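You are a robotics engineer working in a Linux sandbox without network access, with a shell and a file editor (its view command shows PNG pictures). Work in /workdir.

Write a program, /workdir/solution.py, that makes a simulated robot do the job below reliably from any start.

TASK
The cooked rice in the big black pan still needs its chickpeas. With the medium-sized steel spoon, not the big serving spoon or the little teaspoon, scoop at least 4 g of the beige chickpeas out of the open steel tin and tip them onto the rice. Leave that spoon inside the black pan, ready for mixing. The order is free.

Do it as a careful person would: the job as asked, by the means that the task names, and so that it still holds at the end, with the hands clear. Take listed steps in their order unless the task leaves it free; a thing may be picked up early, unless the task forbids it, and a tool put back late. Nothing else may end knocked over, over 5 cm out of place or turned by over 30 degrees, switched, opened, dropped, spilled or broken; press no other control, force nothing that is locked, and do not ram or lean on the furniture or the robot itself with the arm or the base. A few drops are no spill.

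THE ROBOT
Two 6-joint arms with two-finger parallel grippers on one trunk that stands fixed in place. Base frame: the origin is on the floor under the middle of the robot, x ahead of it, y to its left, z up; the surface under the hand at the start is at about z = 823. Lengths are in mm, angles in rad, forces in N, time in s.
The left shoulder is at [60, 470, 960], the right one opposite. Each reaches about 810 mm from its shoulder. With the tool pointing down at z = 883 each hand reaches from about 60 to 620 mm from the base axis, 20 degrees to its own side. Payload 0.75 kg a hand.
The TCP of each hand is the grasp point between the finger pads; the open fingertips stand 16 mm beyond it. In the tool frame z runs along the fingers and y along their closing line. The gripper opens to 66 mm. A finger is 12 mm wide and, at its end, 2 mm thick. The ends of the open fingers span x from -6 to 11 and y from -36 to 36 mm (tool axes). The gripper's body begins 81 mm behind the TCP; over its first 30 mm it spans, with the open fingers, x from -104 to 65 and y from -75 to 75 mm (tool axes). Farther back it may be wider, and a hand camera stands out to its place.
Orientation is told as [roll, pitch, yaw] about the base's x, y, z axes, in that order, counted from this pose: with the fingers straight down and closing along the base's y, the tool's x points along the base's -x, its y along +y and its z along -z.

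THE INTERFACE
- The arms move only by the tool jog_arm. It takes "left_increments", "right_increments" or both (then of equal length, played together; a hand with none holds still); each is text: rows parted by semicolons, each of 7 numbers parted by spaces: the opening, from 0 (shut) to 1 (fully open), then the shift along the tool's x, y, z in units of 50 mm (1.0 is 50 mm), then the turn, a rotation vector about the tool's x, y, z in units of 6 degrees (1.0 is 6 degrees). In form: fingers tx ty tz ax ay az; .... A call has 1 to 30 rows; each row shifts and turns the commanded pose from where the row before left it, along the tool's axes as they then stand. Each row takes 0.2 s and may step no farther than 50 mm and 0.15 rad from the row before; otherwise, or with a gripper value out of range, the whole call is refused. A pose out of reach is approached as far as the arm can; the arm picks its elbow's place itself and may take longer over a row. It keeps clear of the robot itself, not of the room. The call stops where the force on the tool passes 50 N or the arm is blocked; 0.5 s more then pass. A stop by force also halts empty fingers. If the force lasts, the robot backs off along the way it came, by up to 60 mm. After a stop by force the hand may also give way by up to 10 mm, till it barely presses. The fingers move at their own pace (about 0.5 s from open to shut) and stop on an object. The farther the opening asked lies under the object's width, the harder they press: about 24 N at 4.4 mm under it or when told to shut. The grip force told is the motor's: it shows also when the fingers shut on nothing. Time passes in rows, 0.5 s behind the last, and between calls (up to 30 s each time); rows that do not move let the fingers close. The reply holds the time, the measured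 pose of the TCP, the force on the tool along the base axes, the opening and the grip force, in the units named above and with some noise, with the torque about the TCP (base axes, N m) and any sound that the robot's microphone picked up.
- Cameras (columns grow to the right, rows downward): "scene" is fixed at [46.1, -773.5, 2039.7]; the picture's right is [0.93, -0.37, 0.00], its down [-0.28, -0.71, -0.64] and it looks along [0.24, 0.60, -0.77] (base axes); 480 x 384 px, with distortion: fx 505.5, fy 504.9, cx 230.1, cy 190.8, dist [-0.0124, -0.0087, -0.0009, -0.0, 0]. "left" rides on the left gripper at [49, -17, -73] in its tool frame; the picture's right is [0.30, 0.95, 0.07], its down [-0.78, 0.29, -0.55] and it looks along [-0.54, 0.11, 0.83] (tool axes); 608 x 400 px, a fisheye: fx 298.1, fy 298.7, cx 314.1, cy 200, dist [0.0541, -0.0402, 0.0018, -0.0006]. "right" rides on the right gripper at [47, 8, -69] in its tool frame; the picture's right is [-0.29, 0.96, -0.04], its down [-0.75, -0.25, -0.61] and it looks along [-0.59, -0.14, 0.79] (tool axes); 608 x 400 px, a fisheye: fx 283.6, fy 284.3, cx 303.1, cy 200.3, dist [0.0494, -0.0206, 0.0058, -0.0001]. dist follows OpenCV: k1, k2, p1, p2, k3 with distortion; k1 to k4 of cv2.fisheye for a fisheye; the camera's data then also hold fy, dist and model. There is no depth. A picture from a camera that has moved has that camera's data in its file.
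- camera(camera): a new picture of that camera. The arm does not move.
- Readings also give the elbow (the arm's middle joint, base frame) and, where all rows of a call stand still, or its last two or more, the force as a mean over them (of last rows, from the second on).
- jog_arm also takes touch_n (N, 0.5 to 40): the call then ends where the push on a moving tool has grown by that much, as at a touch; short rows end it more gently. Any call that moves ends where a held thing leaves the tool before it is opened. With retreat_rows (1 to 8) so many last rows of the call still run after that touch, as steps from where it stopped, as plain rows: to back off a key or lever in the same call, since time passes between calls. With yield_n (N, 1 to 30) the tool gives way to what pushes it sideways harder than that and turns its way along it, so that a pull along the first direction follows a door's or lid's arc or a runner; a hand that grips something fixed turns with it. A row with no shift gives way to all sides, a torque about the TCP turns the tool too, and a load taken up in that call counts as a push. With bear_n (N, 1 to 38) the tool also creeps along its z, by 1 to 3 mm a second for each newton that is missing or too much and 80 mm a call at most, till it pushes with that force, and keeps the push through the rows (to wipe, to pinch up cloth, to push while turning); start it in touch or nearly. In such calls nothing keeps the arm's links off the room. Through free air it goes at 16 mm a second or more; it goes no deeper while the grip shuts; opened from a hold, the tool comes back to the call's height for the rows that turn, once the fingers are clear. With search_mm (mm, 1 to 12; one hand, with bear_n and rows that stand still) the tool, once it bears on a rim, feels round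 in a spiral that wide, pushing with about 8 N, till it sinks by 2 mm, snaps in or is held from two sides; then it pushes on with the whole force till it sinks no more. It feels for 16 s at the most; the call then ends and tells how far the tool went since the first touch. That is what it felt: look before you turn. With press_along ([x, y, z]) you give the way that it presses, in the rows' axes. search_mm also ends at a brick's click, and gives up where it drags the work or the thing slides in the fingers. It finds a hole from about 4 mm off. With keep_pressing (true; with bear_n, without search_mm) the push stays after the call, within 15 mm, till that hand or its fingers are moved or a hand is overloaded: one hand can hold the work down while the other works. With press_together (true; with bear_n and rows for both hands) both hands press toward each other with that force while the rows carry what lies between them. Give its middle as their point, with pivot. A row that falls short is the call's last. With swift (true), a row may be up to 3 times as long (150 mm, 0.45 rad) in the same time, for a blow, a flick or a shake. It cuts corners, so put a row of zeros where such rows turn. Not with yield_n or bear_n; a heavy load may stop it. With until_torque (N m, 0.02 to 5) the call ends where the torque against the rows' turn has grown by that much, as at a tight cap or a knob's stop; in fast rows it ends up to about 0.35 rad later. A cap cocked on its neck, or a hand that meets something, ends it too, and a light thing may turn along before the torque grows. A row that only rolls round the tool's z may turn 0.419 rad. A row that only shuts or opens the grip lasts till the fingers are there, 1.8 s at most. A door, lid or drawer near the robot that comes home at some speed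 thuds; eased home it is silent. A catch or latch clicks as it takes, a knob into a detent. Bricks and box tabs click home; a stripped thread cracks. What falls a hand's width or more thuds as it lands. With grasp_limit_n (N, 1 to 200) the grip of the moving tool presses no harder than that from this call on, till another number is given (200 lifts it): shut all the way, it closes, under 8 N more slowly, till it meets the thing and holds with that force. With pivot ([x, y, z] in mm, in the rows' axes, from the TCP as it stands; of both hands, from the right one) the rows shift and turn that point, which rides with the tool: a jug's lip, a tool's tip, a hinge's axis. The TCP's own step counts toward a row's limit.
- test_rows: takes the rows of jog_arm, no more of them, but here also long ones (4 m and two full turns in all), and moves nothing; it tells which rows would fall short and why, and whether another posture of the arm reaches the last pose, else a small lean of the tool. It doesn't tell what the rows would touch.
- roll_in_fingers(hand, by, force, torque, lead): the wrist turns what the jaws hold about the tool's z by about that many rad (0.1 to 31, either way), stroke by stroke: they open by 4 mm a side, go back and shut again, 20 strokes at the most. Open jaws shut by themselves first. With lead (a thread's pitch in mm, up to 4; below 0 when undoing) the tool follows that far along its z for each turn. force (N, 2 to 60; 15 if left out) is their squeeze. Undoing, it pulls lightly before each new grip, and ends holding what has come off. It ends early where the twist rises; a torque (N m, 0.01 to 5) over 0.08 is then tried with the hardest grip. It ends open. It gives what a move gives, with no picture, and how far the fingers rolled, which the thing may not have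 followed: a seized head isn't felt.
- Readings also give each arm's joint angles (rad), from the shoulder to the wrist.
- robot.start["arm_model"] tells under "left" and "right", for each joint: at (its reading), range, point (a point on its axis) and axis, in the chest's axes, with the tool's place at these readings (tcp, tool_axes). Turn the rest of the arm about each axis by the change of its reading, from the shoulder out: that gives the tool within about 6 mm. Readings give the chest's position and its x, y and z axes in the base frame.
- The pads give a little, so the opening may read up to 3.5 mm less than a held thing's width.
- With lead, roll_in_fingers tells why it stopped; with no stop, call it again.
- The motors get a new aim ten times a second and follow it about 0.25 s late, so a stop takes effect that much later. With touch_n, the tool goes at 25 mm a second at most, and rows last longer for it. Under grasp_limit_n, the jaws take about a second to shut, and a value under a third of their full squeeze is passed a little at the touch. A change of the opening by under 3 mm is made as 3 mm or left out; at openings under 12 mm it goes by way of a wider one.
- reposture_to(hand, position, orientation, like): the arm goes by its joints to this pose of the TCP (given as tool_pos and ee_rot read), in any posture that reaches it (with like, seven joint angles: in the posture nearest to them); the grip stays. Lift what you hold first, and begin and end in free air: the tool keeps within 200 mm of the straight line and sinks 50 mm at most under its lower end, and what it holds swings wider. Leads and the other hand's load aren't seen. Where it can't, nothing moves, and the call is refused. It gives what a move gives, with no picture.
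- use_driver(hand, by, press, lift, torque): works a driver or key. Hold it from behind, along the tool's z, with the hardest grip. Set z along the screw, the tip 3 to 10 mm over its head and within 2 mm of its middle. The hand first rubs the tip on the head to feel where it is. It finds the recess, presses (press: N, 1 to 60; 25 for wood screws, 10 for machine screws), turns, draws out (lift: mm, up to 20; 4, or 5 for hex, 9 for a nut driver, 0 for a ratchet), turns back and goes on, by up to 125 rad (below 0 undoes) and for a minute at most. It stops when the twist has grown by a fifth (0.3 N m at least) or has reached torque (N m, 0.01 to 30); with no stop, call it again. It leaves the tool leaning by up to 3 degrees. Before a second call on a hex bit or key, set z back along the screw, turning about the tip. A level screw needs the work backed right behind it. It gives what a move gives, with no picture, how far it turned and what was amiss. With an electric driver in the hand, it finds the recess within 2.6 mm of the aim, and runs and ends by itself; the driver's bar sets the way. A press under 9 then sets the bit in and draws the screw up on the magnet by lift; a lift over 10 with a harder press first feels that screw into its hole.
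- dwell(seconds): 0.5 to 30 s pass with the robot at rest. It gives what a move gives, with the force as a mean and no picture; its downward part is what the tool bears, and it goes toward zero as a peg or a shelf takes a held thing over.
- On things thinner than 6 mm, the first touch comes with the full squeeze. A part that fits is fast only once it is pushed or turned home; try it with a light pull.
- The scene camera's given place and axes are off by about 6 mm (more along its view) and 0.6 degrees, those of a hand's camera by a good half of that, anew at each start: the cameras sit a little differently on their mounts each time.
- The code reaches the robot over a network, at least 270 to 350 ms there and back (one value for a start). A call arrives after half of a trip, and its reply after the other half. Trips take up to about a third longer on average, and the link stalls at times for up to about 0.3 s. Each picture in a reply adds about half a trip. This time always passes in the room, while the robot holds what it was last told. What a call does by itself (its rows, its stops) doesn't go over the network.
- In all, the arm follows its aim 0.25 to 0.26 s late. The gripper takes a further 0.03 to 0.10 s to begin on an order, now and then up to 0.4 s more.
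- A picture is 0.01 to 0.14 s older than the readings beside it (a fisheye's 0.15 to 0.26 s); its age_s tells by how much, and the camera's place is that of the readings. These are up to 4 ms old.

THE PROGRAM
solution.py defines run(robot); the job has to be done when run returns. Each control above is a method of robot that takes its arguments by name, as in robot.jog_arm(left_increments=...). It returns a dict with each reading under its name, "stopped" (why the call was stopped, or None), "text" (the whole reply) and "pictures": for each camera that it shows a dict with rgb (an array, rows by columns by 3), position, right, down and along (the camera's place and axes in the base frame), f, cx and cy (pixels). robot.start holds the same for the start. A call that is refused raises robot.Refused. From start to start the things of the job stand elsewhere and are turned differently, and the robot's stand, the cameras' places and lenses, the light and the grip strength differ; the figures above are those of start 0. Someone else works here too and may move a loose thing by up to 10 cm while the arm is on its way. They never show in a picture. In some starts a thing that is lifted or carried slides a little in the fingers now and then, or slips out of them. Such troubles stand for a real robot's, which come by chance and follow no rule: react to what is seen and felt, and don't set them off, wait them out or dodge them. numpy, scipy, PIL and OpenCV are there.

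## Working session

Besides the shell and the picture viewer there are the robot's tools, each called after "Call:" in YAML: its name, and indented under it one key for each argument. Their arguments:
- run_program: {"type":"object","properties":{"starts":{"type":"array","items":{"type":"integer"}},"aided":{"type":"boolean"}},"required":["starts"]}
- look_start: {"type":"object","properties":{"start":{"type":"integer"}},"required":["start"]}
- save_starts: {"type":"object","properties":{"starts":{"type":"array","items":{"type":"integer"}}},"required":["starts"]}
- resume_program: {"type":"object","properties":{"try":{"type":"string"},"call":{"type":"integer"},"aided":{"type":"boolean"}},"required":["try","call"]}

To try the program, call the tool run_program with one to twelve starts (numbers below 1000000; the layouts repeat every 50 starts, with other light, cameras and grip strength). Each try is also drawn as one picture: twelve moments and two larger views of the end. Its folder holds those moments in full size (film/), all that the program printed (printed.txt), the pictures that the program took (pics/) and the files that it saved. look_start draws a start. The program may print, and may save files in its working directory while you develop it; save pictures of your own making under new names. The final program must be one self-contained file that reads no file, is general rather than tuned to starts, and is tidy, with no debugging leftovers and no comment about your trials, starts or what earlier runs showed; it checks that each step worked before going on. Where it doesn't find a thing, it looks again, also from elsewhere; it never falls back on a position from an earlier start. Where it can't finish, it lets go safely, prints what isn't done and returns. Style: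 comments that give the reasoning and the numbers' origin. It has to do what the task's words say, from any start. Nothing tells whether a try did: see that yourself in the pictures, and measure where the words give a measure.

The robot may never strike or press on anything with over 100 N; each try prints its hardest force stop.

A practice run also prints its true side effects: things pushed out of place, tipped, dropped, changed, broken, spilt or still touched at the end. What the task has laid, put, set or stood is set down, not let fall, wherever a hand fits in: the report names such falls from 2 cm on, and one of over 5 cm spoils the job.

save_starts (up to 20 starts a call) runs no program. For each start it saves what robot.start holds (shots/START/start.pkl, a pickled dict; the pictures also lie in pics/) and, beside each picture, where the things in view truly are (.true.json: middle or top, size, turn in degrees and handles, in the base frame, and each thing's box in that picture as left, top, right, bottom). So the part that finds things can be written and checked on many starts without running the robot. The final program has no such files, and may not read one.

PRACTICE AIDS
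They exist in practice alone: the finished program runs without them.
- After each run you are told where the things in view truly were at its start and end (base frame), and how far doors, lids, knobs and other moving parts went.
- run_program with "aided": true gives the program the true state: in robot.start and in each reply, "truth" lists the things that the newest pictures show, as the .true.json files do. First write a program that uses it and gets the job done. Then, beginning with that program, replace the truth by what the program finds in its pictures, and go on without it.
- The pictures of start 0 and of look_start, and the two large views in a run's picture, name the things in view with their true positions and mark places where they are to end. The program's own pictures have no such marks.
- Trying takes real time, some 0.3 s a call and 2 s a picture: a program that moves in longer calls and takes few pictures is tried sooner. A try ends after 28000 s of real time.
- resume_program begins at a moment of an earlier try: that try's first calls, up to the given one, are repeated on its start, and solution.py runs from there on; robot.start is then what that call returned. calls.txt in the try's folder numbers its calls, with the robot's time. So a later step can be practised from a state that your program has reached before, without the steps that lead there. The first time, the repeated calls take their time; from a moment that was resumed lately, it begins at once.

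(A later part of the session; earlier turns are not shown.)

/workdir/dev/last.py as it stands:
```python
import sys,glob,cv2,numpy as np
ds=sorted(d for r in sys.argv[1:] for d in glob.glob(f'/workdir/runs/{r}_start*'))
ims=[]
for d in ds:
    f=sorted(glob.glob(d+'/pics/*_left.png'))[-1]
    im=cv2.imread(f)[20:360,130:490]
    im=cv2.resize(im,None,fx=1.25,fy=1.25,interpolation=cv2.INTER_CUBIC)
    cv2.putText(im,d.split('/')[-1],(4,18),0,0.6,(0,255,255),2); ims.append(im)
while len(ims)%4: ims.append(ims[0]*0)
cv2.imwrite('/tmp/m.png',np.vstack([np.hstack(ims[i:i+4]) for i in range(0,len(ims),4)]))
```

View /tmp/m.png

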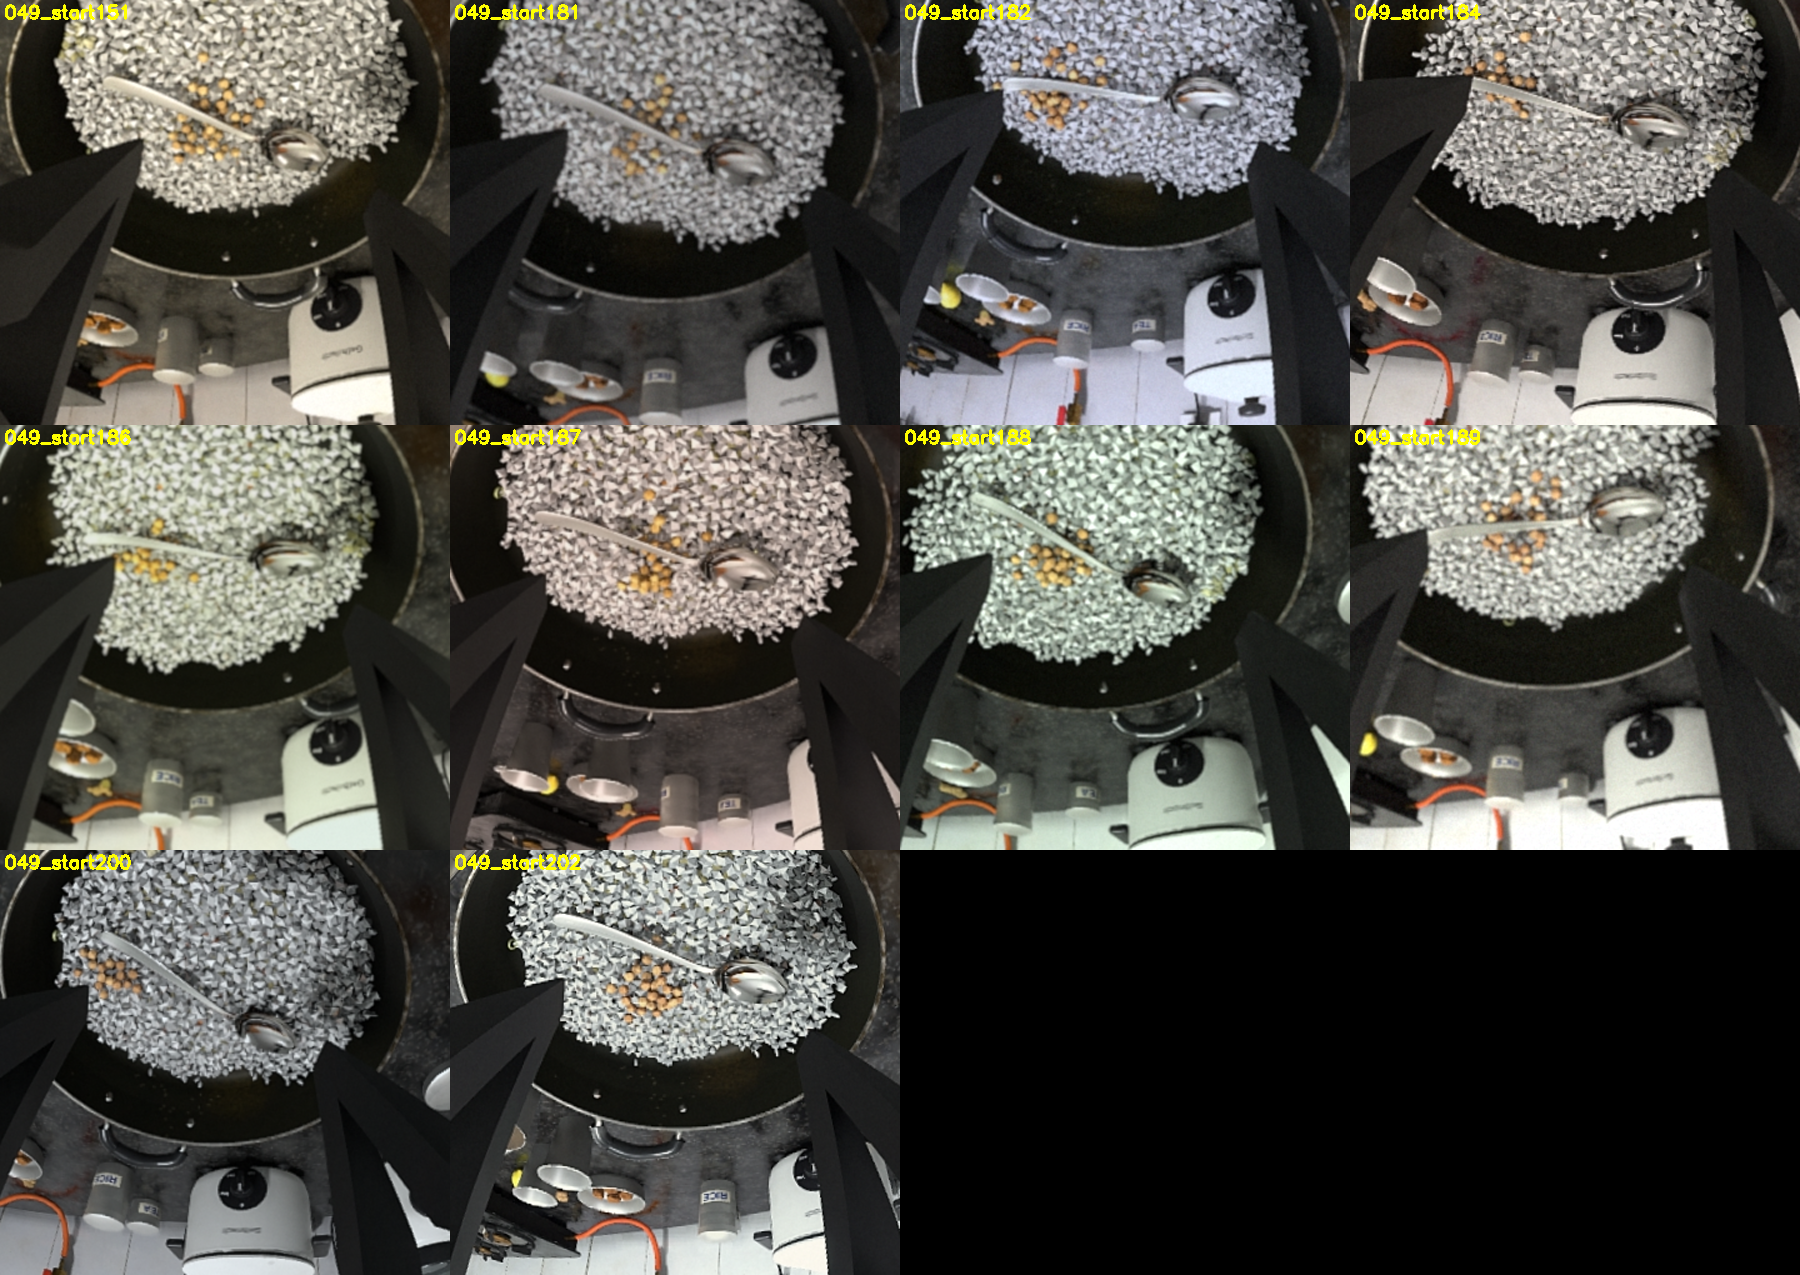

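Call:
run_program:
  starts: [303,304,305,306,307,308,309,310,311,312,313,314]
  aided: false

```text
start 303: the program ran to its end; ended at 338 s after 140 calls; force stops 0; side effects: none; picture: runs/050_start303/film.png
truly, at the start (base frame, mm): spoon middle [361.0, -390.0, 836.0], turned 9.0 degrees; chickpea tin middle [452.0, -187.0, 877.0], turned 98.0 degrees; black cooking pan middle [460.0, 44.0, 883.0], turned -165.0 degrees; sponge middle [384.0, 589.0, 843.0]; chickpea tin lid middle [590.0, 347.0, 835.0], turned -114.0 degrees; steel tumbler middle [540.0, -276.0, 873.0], turned -42.0 degrees; steel tumbler middle [571.0, -182.0, 873.0], turned -123.0 degrees; dish brush middle [382.0, 784.0, 846.0], turned -88.0 degrees; dish cloth middle [608.0, 648.0, 828.0], its own corners [[498.0, 772.0, 828.0], [483.0, 545.0, 829.0], [712.0, 530.0, 828.0], [726.0, 756.0, 828.0]], 100% lying open
truly, at the end (base frame, mm): spoon middle [428.0, 67.0, 875.0], turned 66.0 degrees; chickpea tin middle [451.0, -189.0, 877.0], turned 97.0 degrees; black cooking pan middle [460.0, 44.0, 883.0], turned -165.0 degrees; chickpea tin lid middle [590.0, 347.0, 835.0], turned -114.0 degrees; steel tumbler middle [571.0, -182.0, 873.0], turned -123.0 degrees; top left drawer unit drawer middle [526.0, 207.0, 698.0], slid to 0.0 (shut 0.0, open 475.0); steel rice spoon middle [532.0, -543.0, 838.0], turned -92.0 degrees; rice cooker heat dial middle [792.0, 87.0, 879.0], turned to 210.0 degrees (shut 210.0, open 0.0)
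truly, parts that move: rice cooker heat dial turns from 210 (shut) to 0 (open) degrees: 210 at the start, 210 to 210 on the way, 210 at the end; top left drawer unit drawer slides from 0 (shut) to 475 (open) mm: 0 at the start, 0 to 0 on the way, 0 at the end; large burner knob turns from 0 (shut) to 180 (open) degrees: 0 at the start, 0 to 0 on the way, 0 at the end; small burner knob turns from 0 (shut) to 180 (open) degrees: 0 at the start, 0 to 0 on the way, 0 at the end; right pot cupboard door turns from 0 (shut) to 108 (open) degrees: 0 at the start, 0 to 0 on the way, 0 at the end; blender speed dial turns from 0 (shut) to 120 (open) degrees: 0 at the start, 0 to 0 on the way, 0 at the end; second left drawer unit drawer slides from 0 (shut) to 475 (open) mm: 0 at the start, 0 to 0 on the way, 0 at the end
Trouble: the spoon is no longer where it was.
About 5.6 g of chickpeas show on the rice.
The spoon lies in the pan.

start 304: the program ran to its end; ended at 352 s after 138 calls; force stops 0; side effects: none; picture: runs/050_start304/film.png
truly, at the start (base frame, mm): spoon middle [328.0, -164.0, 821.0], turned 165.0 degrees; chickpea tin middle [348.0, 62.0, 862.0], turned 93.0 degrees; black cooking pan middle [421.0, 354.0, 869.0], turned -1.0 degrees; tea pan middle [333.0, -653.0, 862.0], turned -93.0 degrees; steel rice spoon middle [491.0, -369.0, 824.0], turned -80.0 degrees; large burner knob middle [616.0, -494.0, 858.0], turned to 0.0 degrees (shut 0.0, open 180.0); steel tumbler middle [576.0, 33.0, 858.0], turned -145.0 degrees
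truly, at the end (base frame, mm): spoon middle [425.0, 358.0, 861.0], turned 43.0 degrees; chickpea tin middle [346.0, 62.0, 862.0], turned 92.0 degrees; black cooking pan middle [421.0, 354.0, 869.0], turned -1.0 degrees; tea pan middle [333.0, -653.0, 862.0], turned -93.0 degrees; steel rice spoon middle [491.0, -369.0, 824.0], turned -80.0 degrees
truly, parts that move: large burner knob turns from 0 (shut) to 180 (open) degrees: 0 at the start, 0 to 0 on the way, 0 at the end; left pot cupboard door turns from 0 (shut) to 108 (open) degrees: 0 at the start, 0 to 0 on the way, 0 at the end; top left drawer unit drawer slides from 0 (shut) to 475 (open) mm: 0 at the start, 0 to 0 on the way, 0 at the end; rice cooker heat dial turns from 210 (shut) to 0 (open) degrees: 210 at the start, 210 to 210 on the way, 210 at the end
Trouble: the spoon is no longer where it was.
About 8.8 g of chickpeas show on the rice.
The spoon lies in the pan.

start 305: the program ran to its end; ended at 358 s after 145 calls; force stops 0; side effects: none; picture: runs/050_start305/film.png
truly, at the start (base frame, mm): spoon middle [515.0, -178.0, 819.0], turned -148.0 degrees; chickpea tin middle [506.0, -10.0, 861.0], turned 44.0 degrees; black cooking pan middle [585.0, 238.0, 867.0], turned -169.0 degrees
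truly, at the end (base frame, mm): spoon middle [567.0, 246.0, 862.0], turned 72.0 degrees; chickpea tin middle [512.0, -6.0, 861.0], turned 44.0 degrees; black cooking pan middle [585.0, 238.0, 867.0], turned -169.0 degrees; top left drawer unit drawer middle [681.0, 354.0, 682.0], slid to 0.0 (shut 0.0, open 475.0); steel tumbler middle [686.0, -55.0, 857.0], turned -98.0 degrees; tea pan middle [492.0, -713.0, 860.0], turned -93.0 degrees; chickpea tin lid middle [791.0, 501.0, 818.0], turned -83.0 degrees
truly, parts that move: large burner knob turns from 0 (shut) to 180 (open) degrees: 0 at the start, 0 to 0 on the way, 0 at the end; left pot cupboard door turns from 0 (shut) to 108 (open) degrees: 0 at the start, 0 to 0 on the way, 0 at the end; rice cooker heat dial turns from 210 (shut) to 0 (open) degrees: 210 at the start, 210 to 210 on the way, 210 at the end; top left drawer unit drawer slides from 0 (shut) to 475 (open) mm: 0 at the start, 0 to 0 on the way, 0 at the end
Trouble: the spoon is no longer where it was.
About 12.9 g of chickpeas show on the rice.
The spoon lies in the pan.

start 306: the program ran to its end; ended at 355 s after 138 calls; force stops 0; side effects: none; picture: runs/050_start306/film.png
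truly, at the start (base frame, mm): spoon middle [398.0, -222.0, 833.0], turned 117.0 degrees; chickpea tin middle [290.0, -129.0, 874.0], turned 63.0 degrees; black cooking pan middle [448.0, 252.0, 881.0], turned -178.0 degrees; steel tumbler middle [514.0, -203.0, 870.0], turned -135.0 degrees; steel tumbler middle [556.0, -65.0, 870.0], turned -143.0 degrees
truly, at the end (base frame, mm): spoon middle [448.0, 251.0, 874.0], turned 78.0 degrees; chickpea tin middle [290.0, -129.0, 874.0], turned 64.0 degrees; black cooking pan middle [448.0, 252.0, 881.0], turned -178.0 degrees; tea pan middle [307.0, -742.0, 874.0], turned -87.0 degrees; chickpea tin lid middle [505.0, 535.0, 832.0], turned -138.0 degrees; steel rice spoon middle [483.0, -483.0, 836.0], turned -100.0 degrees; rice cooker heat dial middle [736.0, 200.0, 876.0], turned to 210.0 degrees (shut 210.0, open 0.0); sponge middle [300.0, 677.0, 841.0]; blender speed dial middle [745.0, 480.0, 909.0], turned to 0.0 degrees (shut 0.0, open 120.0)
truly, parts that move: rice cooker heat dial turns from 210 (shut) to 0 (open) degrees: 210 at the start, 210 to 210 on the way, 210 at the end; blender speed dial turns from 0 (shut) to 120 (open) degrees: 0 at the start, 0 to 0 on the way, 0 at the end; large burner knob turns from 0 (shut) to 180 (open) degrees: 0 at the start, 0 to 0 on the way, 0 at the end
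Trouble: the spoon is no longer where it was.
About 7.9 g of chickpeas show on the rice.
The spoon lies in the pan.

start 307: the program ran to its end; ended at 284 s after 106 calls; force stops 0; side effects: none; picture: runs/050_start307/film.png
truly, at the start (base frame, mm): spoon middle [288.0, -262.0, 827.0], turned -74.0 degrees; chickpea tin middle [365.0, -106.0, 869.0], turned 11.0 degrees; black cooking pan middle [442.0, 190.0, 875.0], turned -78.0 degrees; steel tumbler middle [467.0, -134.0, 865.0], turned -98.0 degrees; steel tumbler middle [600.0, -220.0, 865.0], turned -47.0 degrees
truly, at the end (base frame, mm): spoon middle [443.0, 190.0, 869.0], turned 31.0 degrees; chickpea tin middle [365.0, -106.0, 869.0], turned 11.0 degrees; black cooking pan middle [442.0, 190.0, 875.0], turned -78.0 degrees; chickpea tin lid middle [564.0, 447.0, 826.0], turned -41.0 degrees; top left drawer unit drawer middle [476.0, 279.0, 690.0], slid to 0.0 (shut 0.0, open 475.0); tea pan middle [331.0, -794.0, 868.0], turned -90.0 degrees; steel rice spoon middle [511.0, -509.0, 830.0], turned -78.0 degrees; rice cooker heat dial middle [745.0, 169.0, 871.0], turned to 210.0 degrees (shut 210.0, open 0.0); steel tumbler middle [467.0, -134.0, 865.0], turned -98.0 degrees; teaspoon middle [562.0, -391.0, 823.0], turned -97.0 degrees
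truly, parts that move: rice cooker heat dial turns from 210 (shut) to 0 (open) degrees: 210 at the start, 210 to 210 on the way, 210 at the end; top left drawer unit drawer slides from 0 (shut) to 475 (open) mm: 0 at the start, 0 to 0 on the way, 0 at the end; blender speed dial turns from 0 (shut) to 120 (open) degrees: 0 at the start, 0 to 0 on the way, 0 at the end; large burner knob turns from 0 (shut) to 180 (open) degrees: 0 at the start, 0 to 0 on the way, 0 at the end
About 10.7 g of chickpeas show on the rice.
The spoon lies in the pan.

start 308: the program ran to its end; ended at 289 s after 111 calls; force stops 0; side effects: none; picture: runs/050_start308/film.png
truly, at the start (base frame, mm): spoon middle [323.0, -325.0, 831.0], turned 113.0 degrees; chickpea tin middle [321.0, -157.0, 872.0], turned 132.0 degrees; black cooking pan middle [443.0, 102.0, 878.0], turned 180.0 degrees; steel tumbler middle [472.0, -212.0, 868.0], turned -146.0 degrees; steel tumbler middle [542.0, -286.0, 868.0], turned -137.0 degrees
truly, at the end (base frame, mm): spoon middle [440.0, 99.0, 871.0], turned 37.0 degrees; chickpea tin middle [325.0, -155.0, 872.0], turned 132.0 degrees; black cooking pan middle [443.0, 102.0, 878.0], turned 180.0 degrees; steel rice spoon middle [460.0, -519.0, 834.0], turned -79.0 degrees; chickpea tin lid middle [615.0, 349.0, 830.0], turned -46.0 degrees; top left drawer unit drawer middle [504.0, 192.0, 693.0], slid to 0.0 (shut 0.0, open 475.0); steel tumbler middle [472.0, -212.0, 868.0], turned -146.0 degrees; teaspoon middle [553.0, -450.0, 827.0], turned -94.0 degrees; steel tumbler middle [542.0, -286.0, 868.0], turned -137.0 degrees; rice cooker heat dial middle [766.0, 66.0, 874.0], turned to 210.0 degrees (shut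 210.0, open 0.0)
truly, parts that move: rice cooker heat dial turns from 210 (shut) to 0 (open) degrees: 210 at the start, 210 to 210 on the way, 210 at the end; top left drawer unit drawer slides from 0 (shut) to 475 (open) mm: 0 at the start, 0 to 0 on the way, 0 at the end; left pot cupboard door turns from 0 (shut) to 108 (open) degrees: 0 at the start, 0 to 0 on the way, 0 at the end; blender speed dial turns from 0 (shut) to 120 (open) degrees: 0 at the start, 0 to 0 on the way, 0 at the end
About 10.1 g of chickpeas show on the rice.
The spoon lies in the pan.

start 309: the program ran to its end; ended at 287 s after 114 calls; force stops 0; side effects: none; picture: runs/050_start309/film.png
truly, at the start (base frame, mm): spoon middle [383.0, -312.0, 823.0], turned -141.0 degrees; chickpea tin middle [414.0, -166.0, 864.0], turned -5.0 degrees; black cooking pan middle [489.0, 148.0, 871.0], turned 96.0 degrees; steel tumbler middle [561.0, -273.0, 860.0], turned -58.0 degrees; steel tumbler middle [638.0, -184.0, 860.0], turned -128.0 degrees
truly, at the end (base frame, mm): spoon middle [487.0, 151.0, 866.0], turned 80.0 degrees; chickpea tin middle [420.0, -166.0, 864.0], turned -6.0 degrees; black cooking pan middle [489.0, 148.0, 871.0], turned 96.0 degrees; top left drawer unit drawer middle [516.0, 213.0, 685.0], slid to 0.0 (shut 0.0, open 475.0); chickpea tin lid middle [661.0, 438.0, 822.0], turned -33.0 degrees; rice cooker heat dial middle [788.0, 109.0, 866.0], turned to 210.0 degrees (shut 210.0, open 0.0); sponge middle [353.0, 587.0, 831.0]
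truly, parts that move: rice cooker heat dial turns from 210 (shut) to 0 (open) degrees: 210 at the start, 210 to 210 on the way, 210 at the end; top left drawer unit drawer slides from 0 (shut) to 475 (open) mm: 0 at the start, 0 to 0 on the way, 0 at the end; large burner knob turns from 0 (shut) to 180 (open) degrees: 0 at the start, 0 to 0 on the way, 0 at the end; left pot cupboard door turns from 0 (shut) to 108 (open) degrees: 0 at the start, 0 to 0 on the way, 0 at the end; blender speed dial turns from 0 (shut) to 120 (open) degrees: 0 at the start, 0 to 0 on the way, 0 at the end
About 8.5 g of chickpeas show on the rice.
The spoon lies in the pan.

start 310: the program ran to its end; ended at 355 s after 139 calls; force stops 0; side effects: none; picture: runs/050_start310/film.png
truly, at the start (base frame, mm): spoon middle [331.0, -268.0, 823.0], turned 17.0 degrees; chickpea tin middle [460.0, -95.0, 864.0], turned -39.0 degrees; black cooking pan middle [421.0, 196.0, 870.0], turned -94.0 degrees; steel tumbler middle [572.0, -72.0, 860.0], turned -94.0 degrees; steel tumbler middle [564.0, -176.0, 860.0], turned -70.0 degrees
truly, at the end (base frame, mm): spoon middle [418.0, 199.0, 864.0], turned 38.0 degrees; chickpea tin middle [463.0, -94.0, 864.0], turned -39.0 degrees; black cooking pan middle [421.0, 196.0, 870.0], turned -94.0 degrees; steel rice spoon middle [486.0, -458.0, 826.0], turned -115.0 degrees; top left drawer unit drawer middle [513.0, 288.0, 685.0], slid to 0.0 (shut 0.0, open 475.0); tea pan middle [353.0, -783.0, 863.0], turned -91.0 degrees; chickpea tin lid middle [608.0, 488.0, 822.0], turned -91.0 degrees; steel tumbler middle [572.0, -72.0, 860.0], turned -94.0 degrees
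truly, parts that move: rice cooker heat dial turns from 210 (shut) to 0 (open) degrees: 210 at the start, 210 to 210 on the way, 210 at the end; large burner knob turns from 0 (shut) to 180 (open) degrees: 0 at the start, 0 to 0 on the way, 0 at the end; blender speed dial turns from 0 (shut) to 120 (open) degrees: 0 at the start, 0 to 0 on the way, 0 at the end; top left drawer unit drawer slides from 0 (shut) to 475 (open) mm: 0 at the start, 0 to 0 on the way, 0 at the end
Trouble: the spoon is no longer where it was.
About 16.0 g of chickpeas show on the rice.
The spoon lies in the pan.

start 311: the program ran to its end; ended at 280 s after 106 calls; force stops 0; side effects: none; picture: runs/050_start311/film.png
truly, at the start (base frame, mm): spoon middle [431.0, -250.0, 821.0], turned -31.0 degrees; chickpea tin middle [505.0, -128.0, 863.0], turned -96.0 degrees; black cooking pan middle [423.0, 134.0, 869.0], turned 111.0 degrees; steel tumbler middle [623.0, -88.0, 859.0], turned -136.0 degrees
truly, at the end (base frame, mm): spoon middle [423.0, 135.0, 864.0], turned 37.0 degrees; chickpea tin middle [503.0, -129.0, 863.0], turned -96.0 degrees; black cooking pan middle [423.0, 134.0, 869.0], turned 111.0 degrees; chickpea tin lid middle [577.0, 434.0, 820.0], turned -123.0 degrees; top left drawer unit drawer middle [527.0, 247.0, 684.0], slid to 0.0 (shut 0.0, open 475.0); steel tumbler middle [623.0, -88.0, 859.0], turned -136.0 degrees
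truly, parts that move: rice cooker heat dial turns from 210 (shut) to 0 (open) degrees: 210 at the start, 210 to 210 on the way, 210 at the end; top left drawer unit drawer slides from 0 (shut) to 475 (open) mm: 0 at the start, 0 to 0 on the way, 0 at the end; large burner knob turns from 0 (shut) to 180 (open) degrees: 0 at the start, 0 to 0 on the way, 0 at the end; left pot cupboard door turns from 0 (shut) to 108 (open) degrees: 0 at the start, 0 to 0 on the way, 0 at the end; blender speed dial turns from 0 (shut) to 120 (open) degrees: 0 at the start, 0 to 0 on the way, 0 at the end
About 10.5 g of chickpeas show on the rice.
The spoon lies in the pan.

start 312: the program ran to its end; ended at 359 s after 140 calls; force stops 0; side effects: none; picture: runs/050_start312/film.png
truly, at the start (base frame, mm): spoon middle [469.0, -304.0, 832.0], turned 98.0 degrees; chickpea tin middle [352.0, -124.0, 873.0], turned -167.0 degrees; black cooking pan middle [435.0, 176.0, 879.0], turned 108.0 degrees; steel tumbler middle [544.0, -95.0, 869.0], turned -133.0 degrees; steel tumbler middle [613.0, -179.0, 869.0], turned -143.0 degrees
truly, at the end (base frame, mm): spoon middle [432.0, 175.0, 873.0], turned 37.0 degrees; chickpea tin middle [352.0, -124.0, 873.0], turned -167.0 degrees; black cooking pan middle [435.0, 176.0, 879.0], turned 108.0 degrees; chickpea tin lid middle [581.0, 419.0, 831.0], turned -42.0 degrees; steel rice spoon middle [517.0, -495.0, 835.0], turned -98.0 degrees; steel tumbler middle [544.0, -95.0, 869.0], turned -133.0 degrees; rice cooker heat dial middle [748.0, 162.0, 875.0], turned to 210.0 degrees (shut 210.0, open 0.0); tea pan middle [396.0, -799.0, 872.0], turned -127.0 degrees; sponge middle [295.0, 623.0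, 839.0]
truly, parts that move: rice cooker heat dial turns from 210 (shut) to 0 (open) degrees: 210 at the start, 210 to 210 on the way, 210 at the end; top left drawer unit drawer slides from 0 (shut) to 475 (open) mm: 0 at the start, 0 to 0 on the way, 0 at the end; blender speed dial turns from 0 (shut) to 120 (open) degrees: 0 at the start, 0 to 0 on the way, 0 at the end
Trouble: the spoon is no longer where it was.
About 9.4 g of chickpeas show on the rice.
The spoon lies in the pan.

start 313: the program ran to its end; ended at 276 s after 105 calls; force stops 0; side effects: none; picture: runs/050_start313/film.png
truly, at the start (base frame, mm): spoon middle [389.0, -185.0, 823.0], turned -90.0 degrees; chickpea tin middle [262.0, -85.0, 864.0], turned -140.0 degrees; black cooking pan middle [471.0, 210.0, 871.0], turned -22.0 degrees; steel tumbler middle [478.0, -141.0, 860.0], turned -71.0 degrees; steel tumbler middle [586.0, -188.0, 860.0], turned -135.0 degrees
truly, at the end (base frame, mm): spoon middle [466.0, 209.0, 864.0], turned 61.0 degrees; chickpea tin middle [262.0, -85.0, 864.0], turned -140.0 degrees; black cooking pan middle [471.0, 210.0, 871.0], turned -22.0 degrees; chickpea tin lid middle [558.0, 521.0, 822.0], turned -102.0 degrees; tea pan middle [363.0, -754.0, 863.0], turned -94.0 degrees; steel rice spoon middle [505.0, -457.0, 826.0], turned -91.0 degrees; rice cooker heat dial middle [748.0, 181.0, 866.0], turned to 210.0 degrees (shut 210.0, open 0.0)
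truly, parts that move: rice cooker heat dial turns from 210 (shut) to 0 (open) degrees: 210 at the start, 210 to 210 on the way, 210 at the end; large burner knob turns from 0 (shut) to 180 (open) degrees: 0 at the start, 0 to 0 on the way, 0 at the end; blender speed dial turns from 0 (shut) to 120 (open) degrees: 0 at the start, 0 to 0 on the way, 0 at the end; second left drawer unit drawer slides from 0 (shut) to 475 (open) mm: 0 at the start, 0 to 0 on the way, 0 at the end
About 8.8 g of chickpeas show on the rice.
The spoon lies in the pan.

start 314: the program ran to its end; ended at 280 s after 106 calls; force stops 0; side effects: none; picture: runs/050_start314/film.png
truly, at the start (base frame, mm): spoon middle [294.0, -277.0, 825.0], turned 87.0 degrees; chickpea tin middle [351.0, -129.0, 866.0], turned -171.0 degrees; black cooking pan middle [513.0, 142.0, 873.0], turned -19.0 degrees; steel tumbler middle [556.0, -170.0, 862.0], turned -94.0 degrees; steel tumbler middle [561.0, -283.0, 862.0], turned -78.0 degrees
truly, at the end (base frame, mm): spoon middle [495.0, 150.0, 864.0], turned 68.0 degrees; chickpea tin middle [351.0, -129.0, 866.0], turned -172.0 degrees; black cooking pan middle [513.0, 142.0, 873.0], turned -19.0 degrees; chickpea tin lid middle [677.0, 374.0, 824.0], turned -120.0 degrees; top left drawer unit drawer middle [527.0, 223.0, 687.0], slid to 0.0 (shut 0.0, open 475.0); rice cooker heat dial middle [791.0, 99.0, 868.0], turned to 210.0 degrees (shut 210.0, open 0.0); steel rice spoon middle [506.0, -555.0, 828.0], turned -79.0 degrees; steel tumbler middle [556.0, -170.0, 862.0], turned -94.0 degrees; tea pan middle [325.0, -841.0, 865.0], turned -93.0 degrees
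truly, parts that move: rice cooker heat dial turns from 210 (shut) to 0 (open) degrees: 210 at the start, 210 to 210 on the way, 210 at the end; top left drawer unit drawer slides from 0 (shut) to 475 (open) mm: 0 at the start, 0 to 0 on the way, 0 at the end; left pot cupboard door turns from 0 (shut) to 108 (open) degrees: 0 at the start, 0 to 0 on the way, 0 at the end; blender speed dial turns from 0 (shut) to 120 (open) degrees: 0 at the start, 0 to 0 on the way, 0 at the end
About 9.6 g of chickpeas show on the rice.
The spoon lies in the pan.
```

```bash
cd /workdir && python dev/last.py 050
```

```text
(no output)
```

View /tmp/m.png

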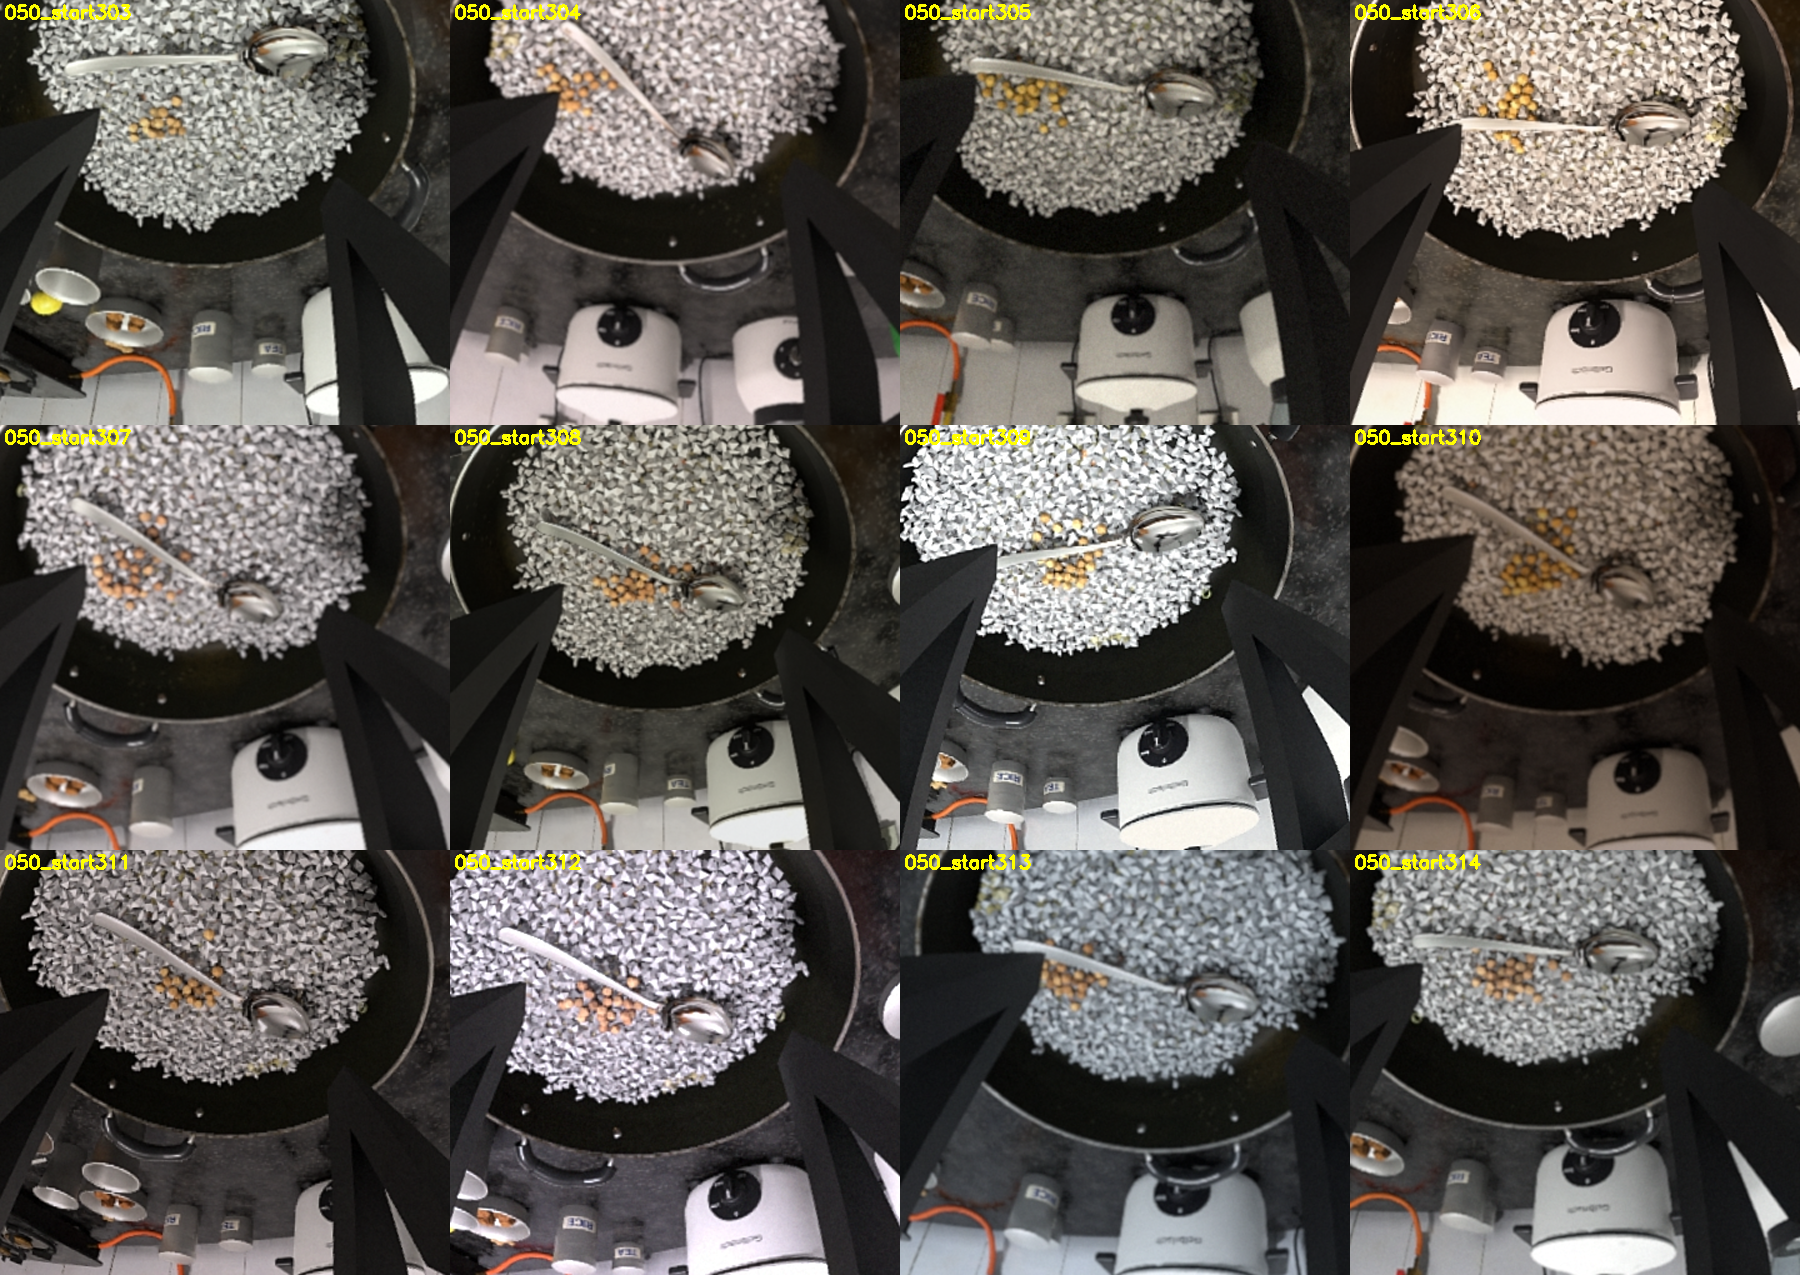

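```bash
cd /workdir && cat > dev/moved.py <<'P'
import sys,glob,cv2,numpy as np
rows=[]
for n in sys.argv[1:]:
    d=glob.glob(f'/workdir/runs/0[45]*_start{n}')[-1]
    fs=[f for f in sorted(glob.glob(d+'/pics/*.png')) if '/000_' not in f]
    # 23 survey views, 2 side views, 1 close view, then 4 left + 5 right
    pick=[fs[21],fs[24],fs[25],fs[33]]
    ims=[]
    for f in pick:
        im=cv2.resize(cv2.imread(f),None,fx=0.62,fy=0.62,interpolation=cv2.INTER_AREA)
        cv2.putText(im,n+' '+f.split('/')[-1],(4,16),0,0.5,(0,255,255),1); ims.append(im)
    rows.append(np.hstack(ims))
cv2.imwrite('/tmp/m.png',np.vstack(rows))
P
python dev/moved.py 303 304 305 306 310 312
```

```text
(no output)
```

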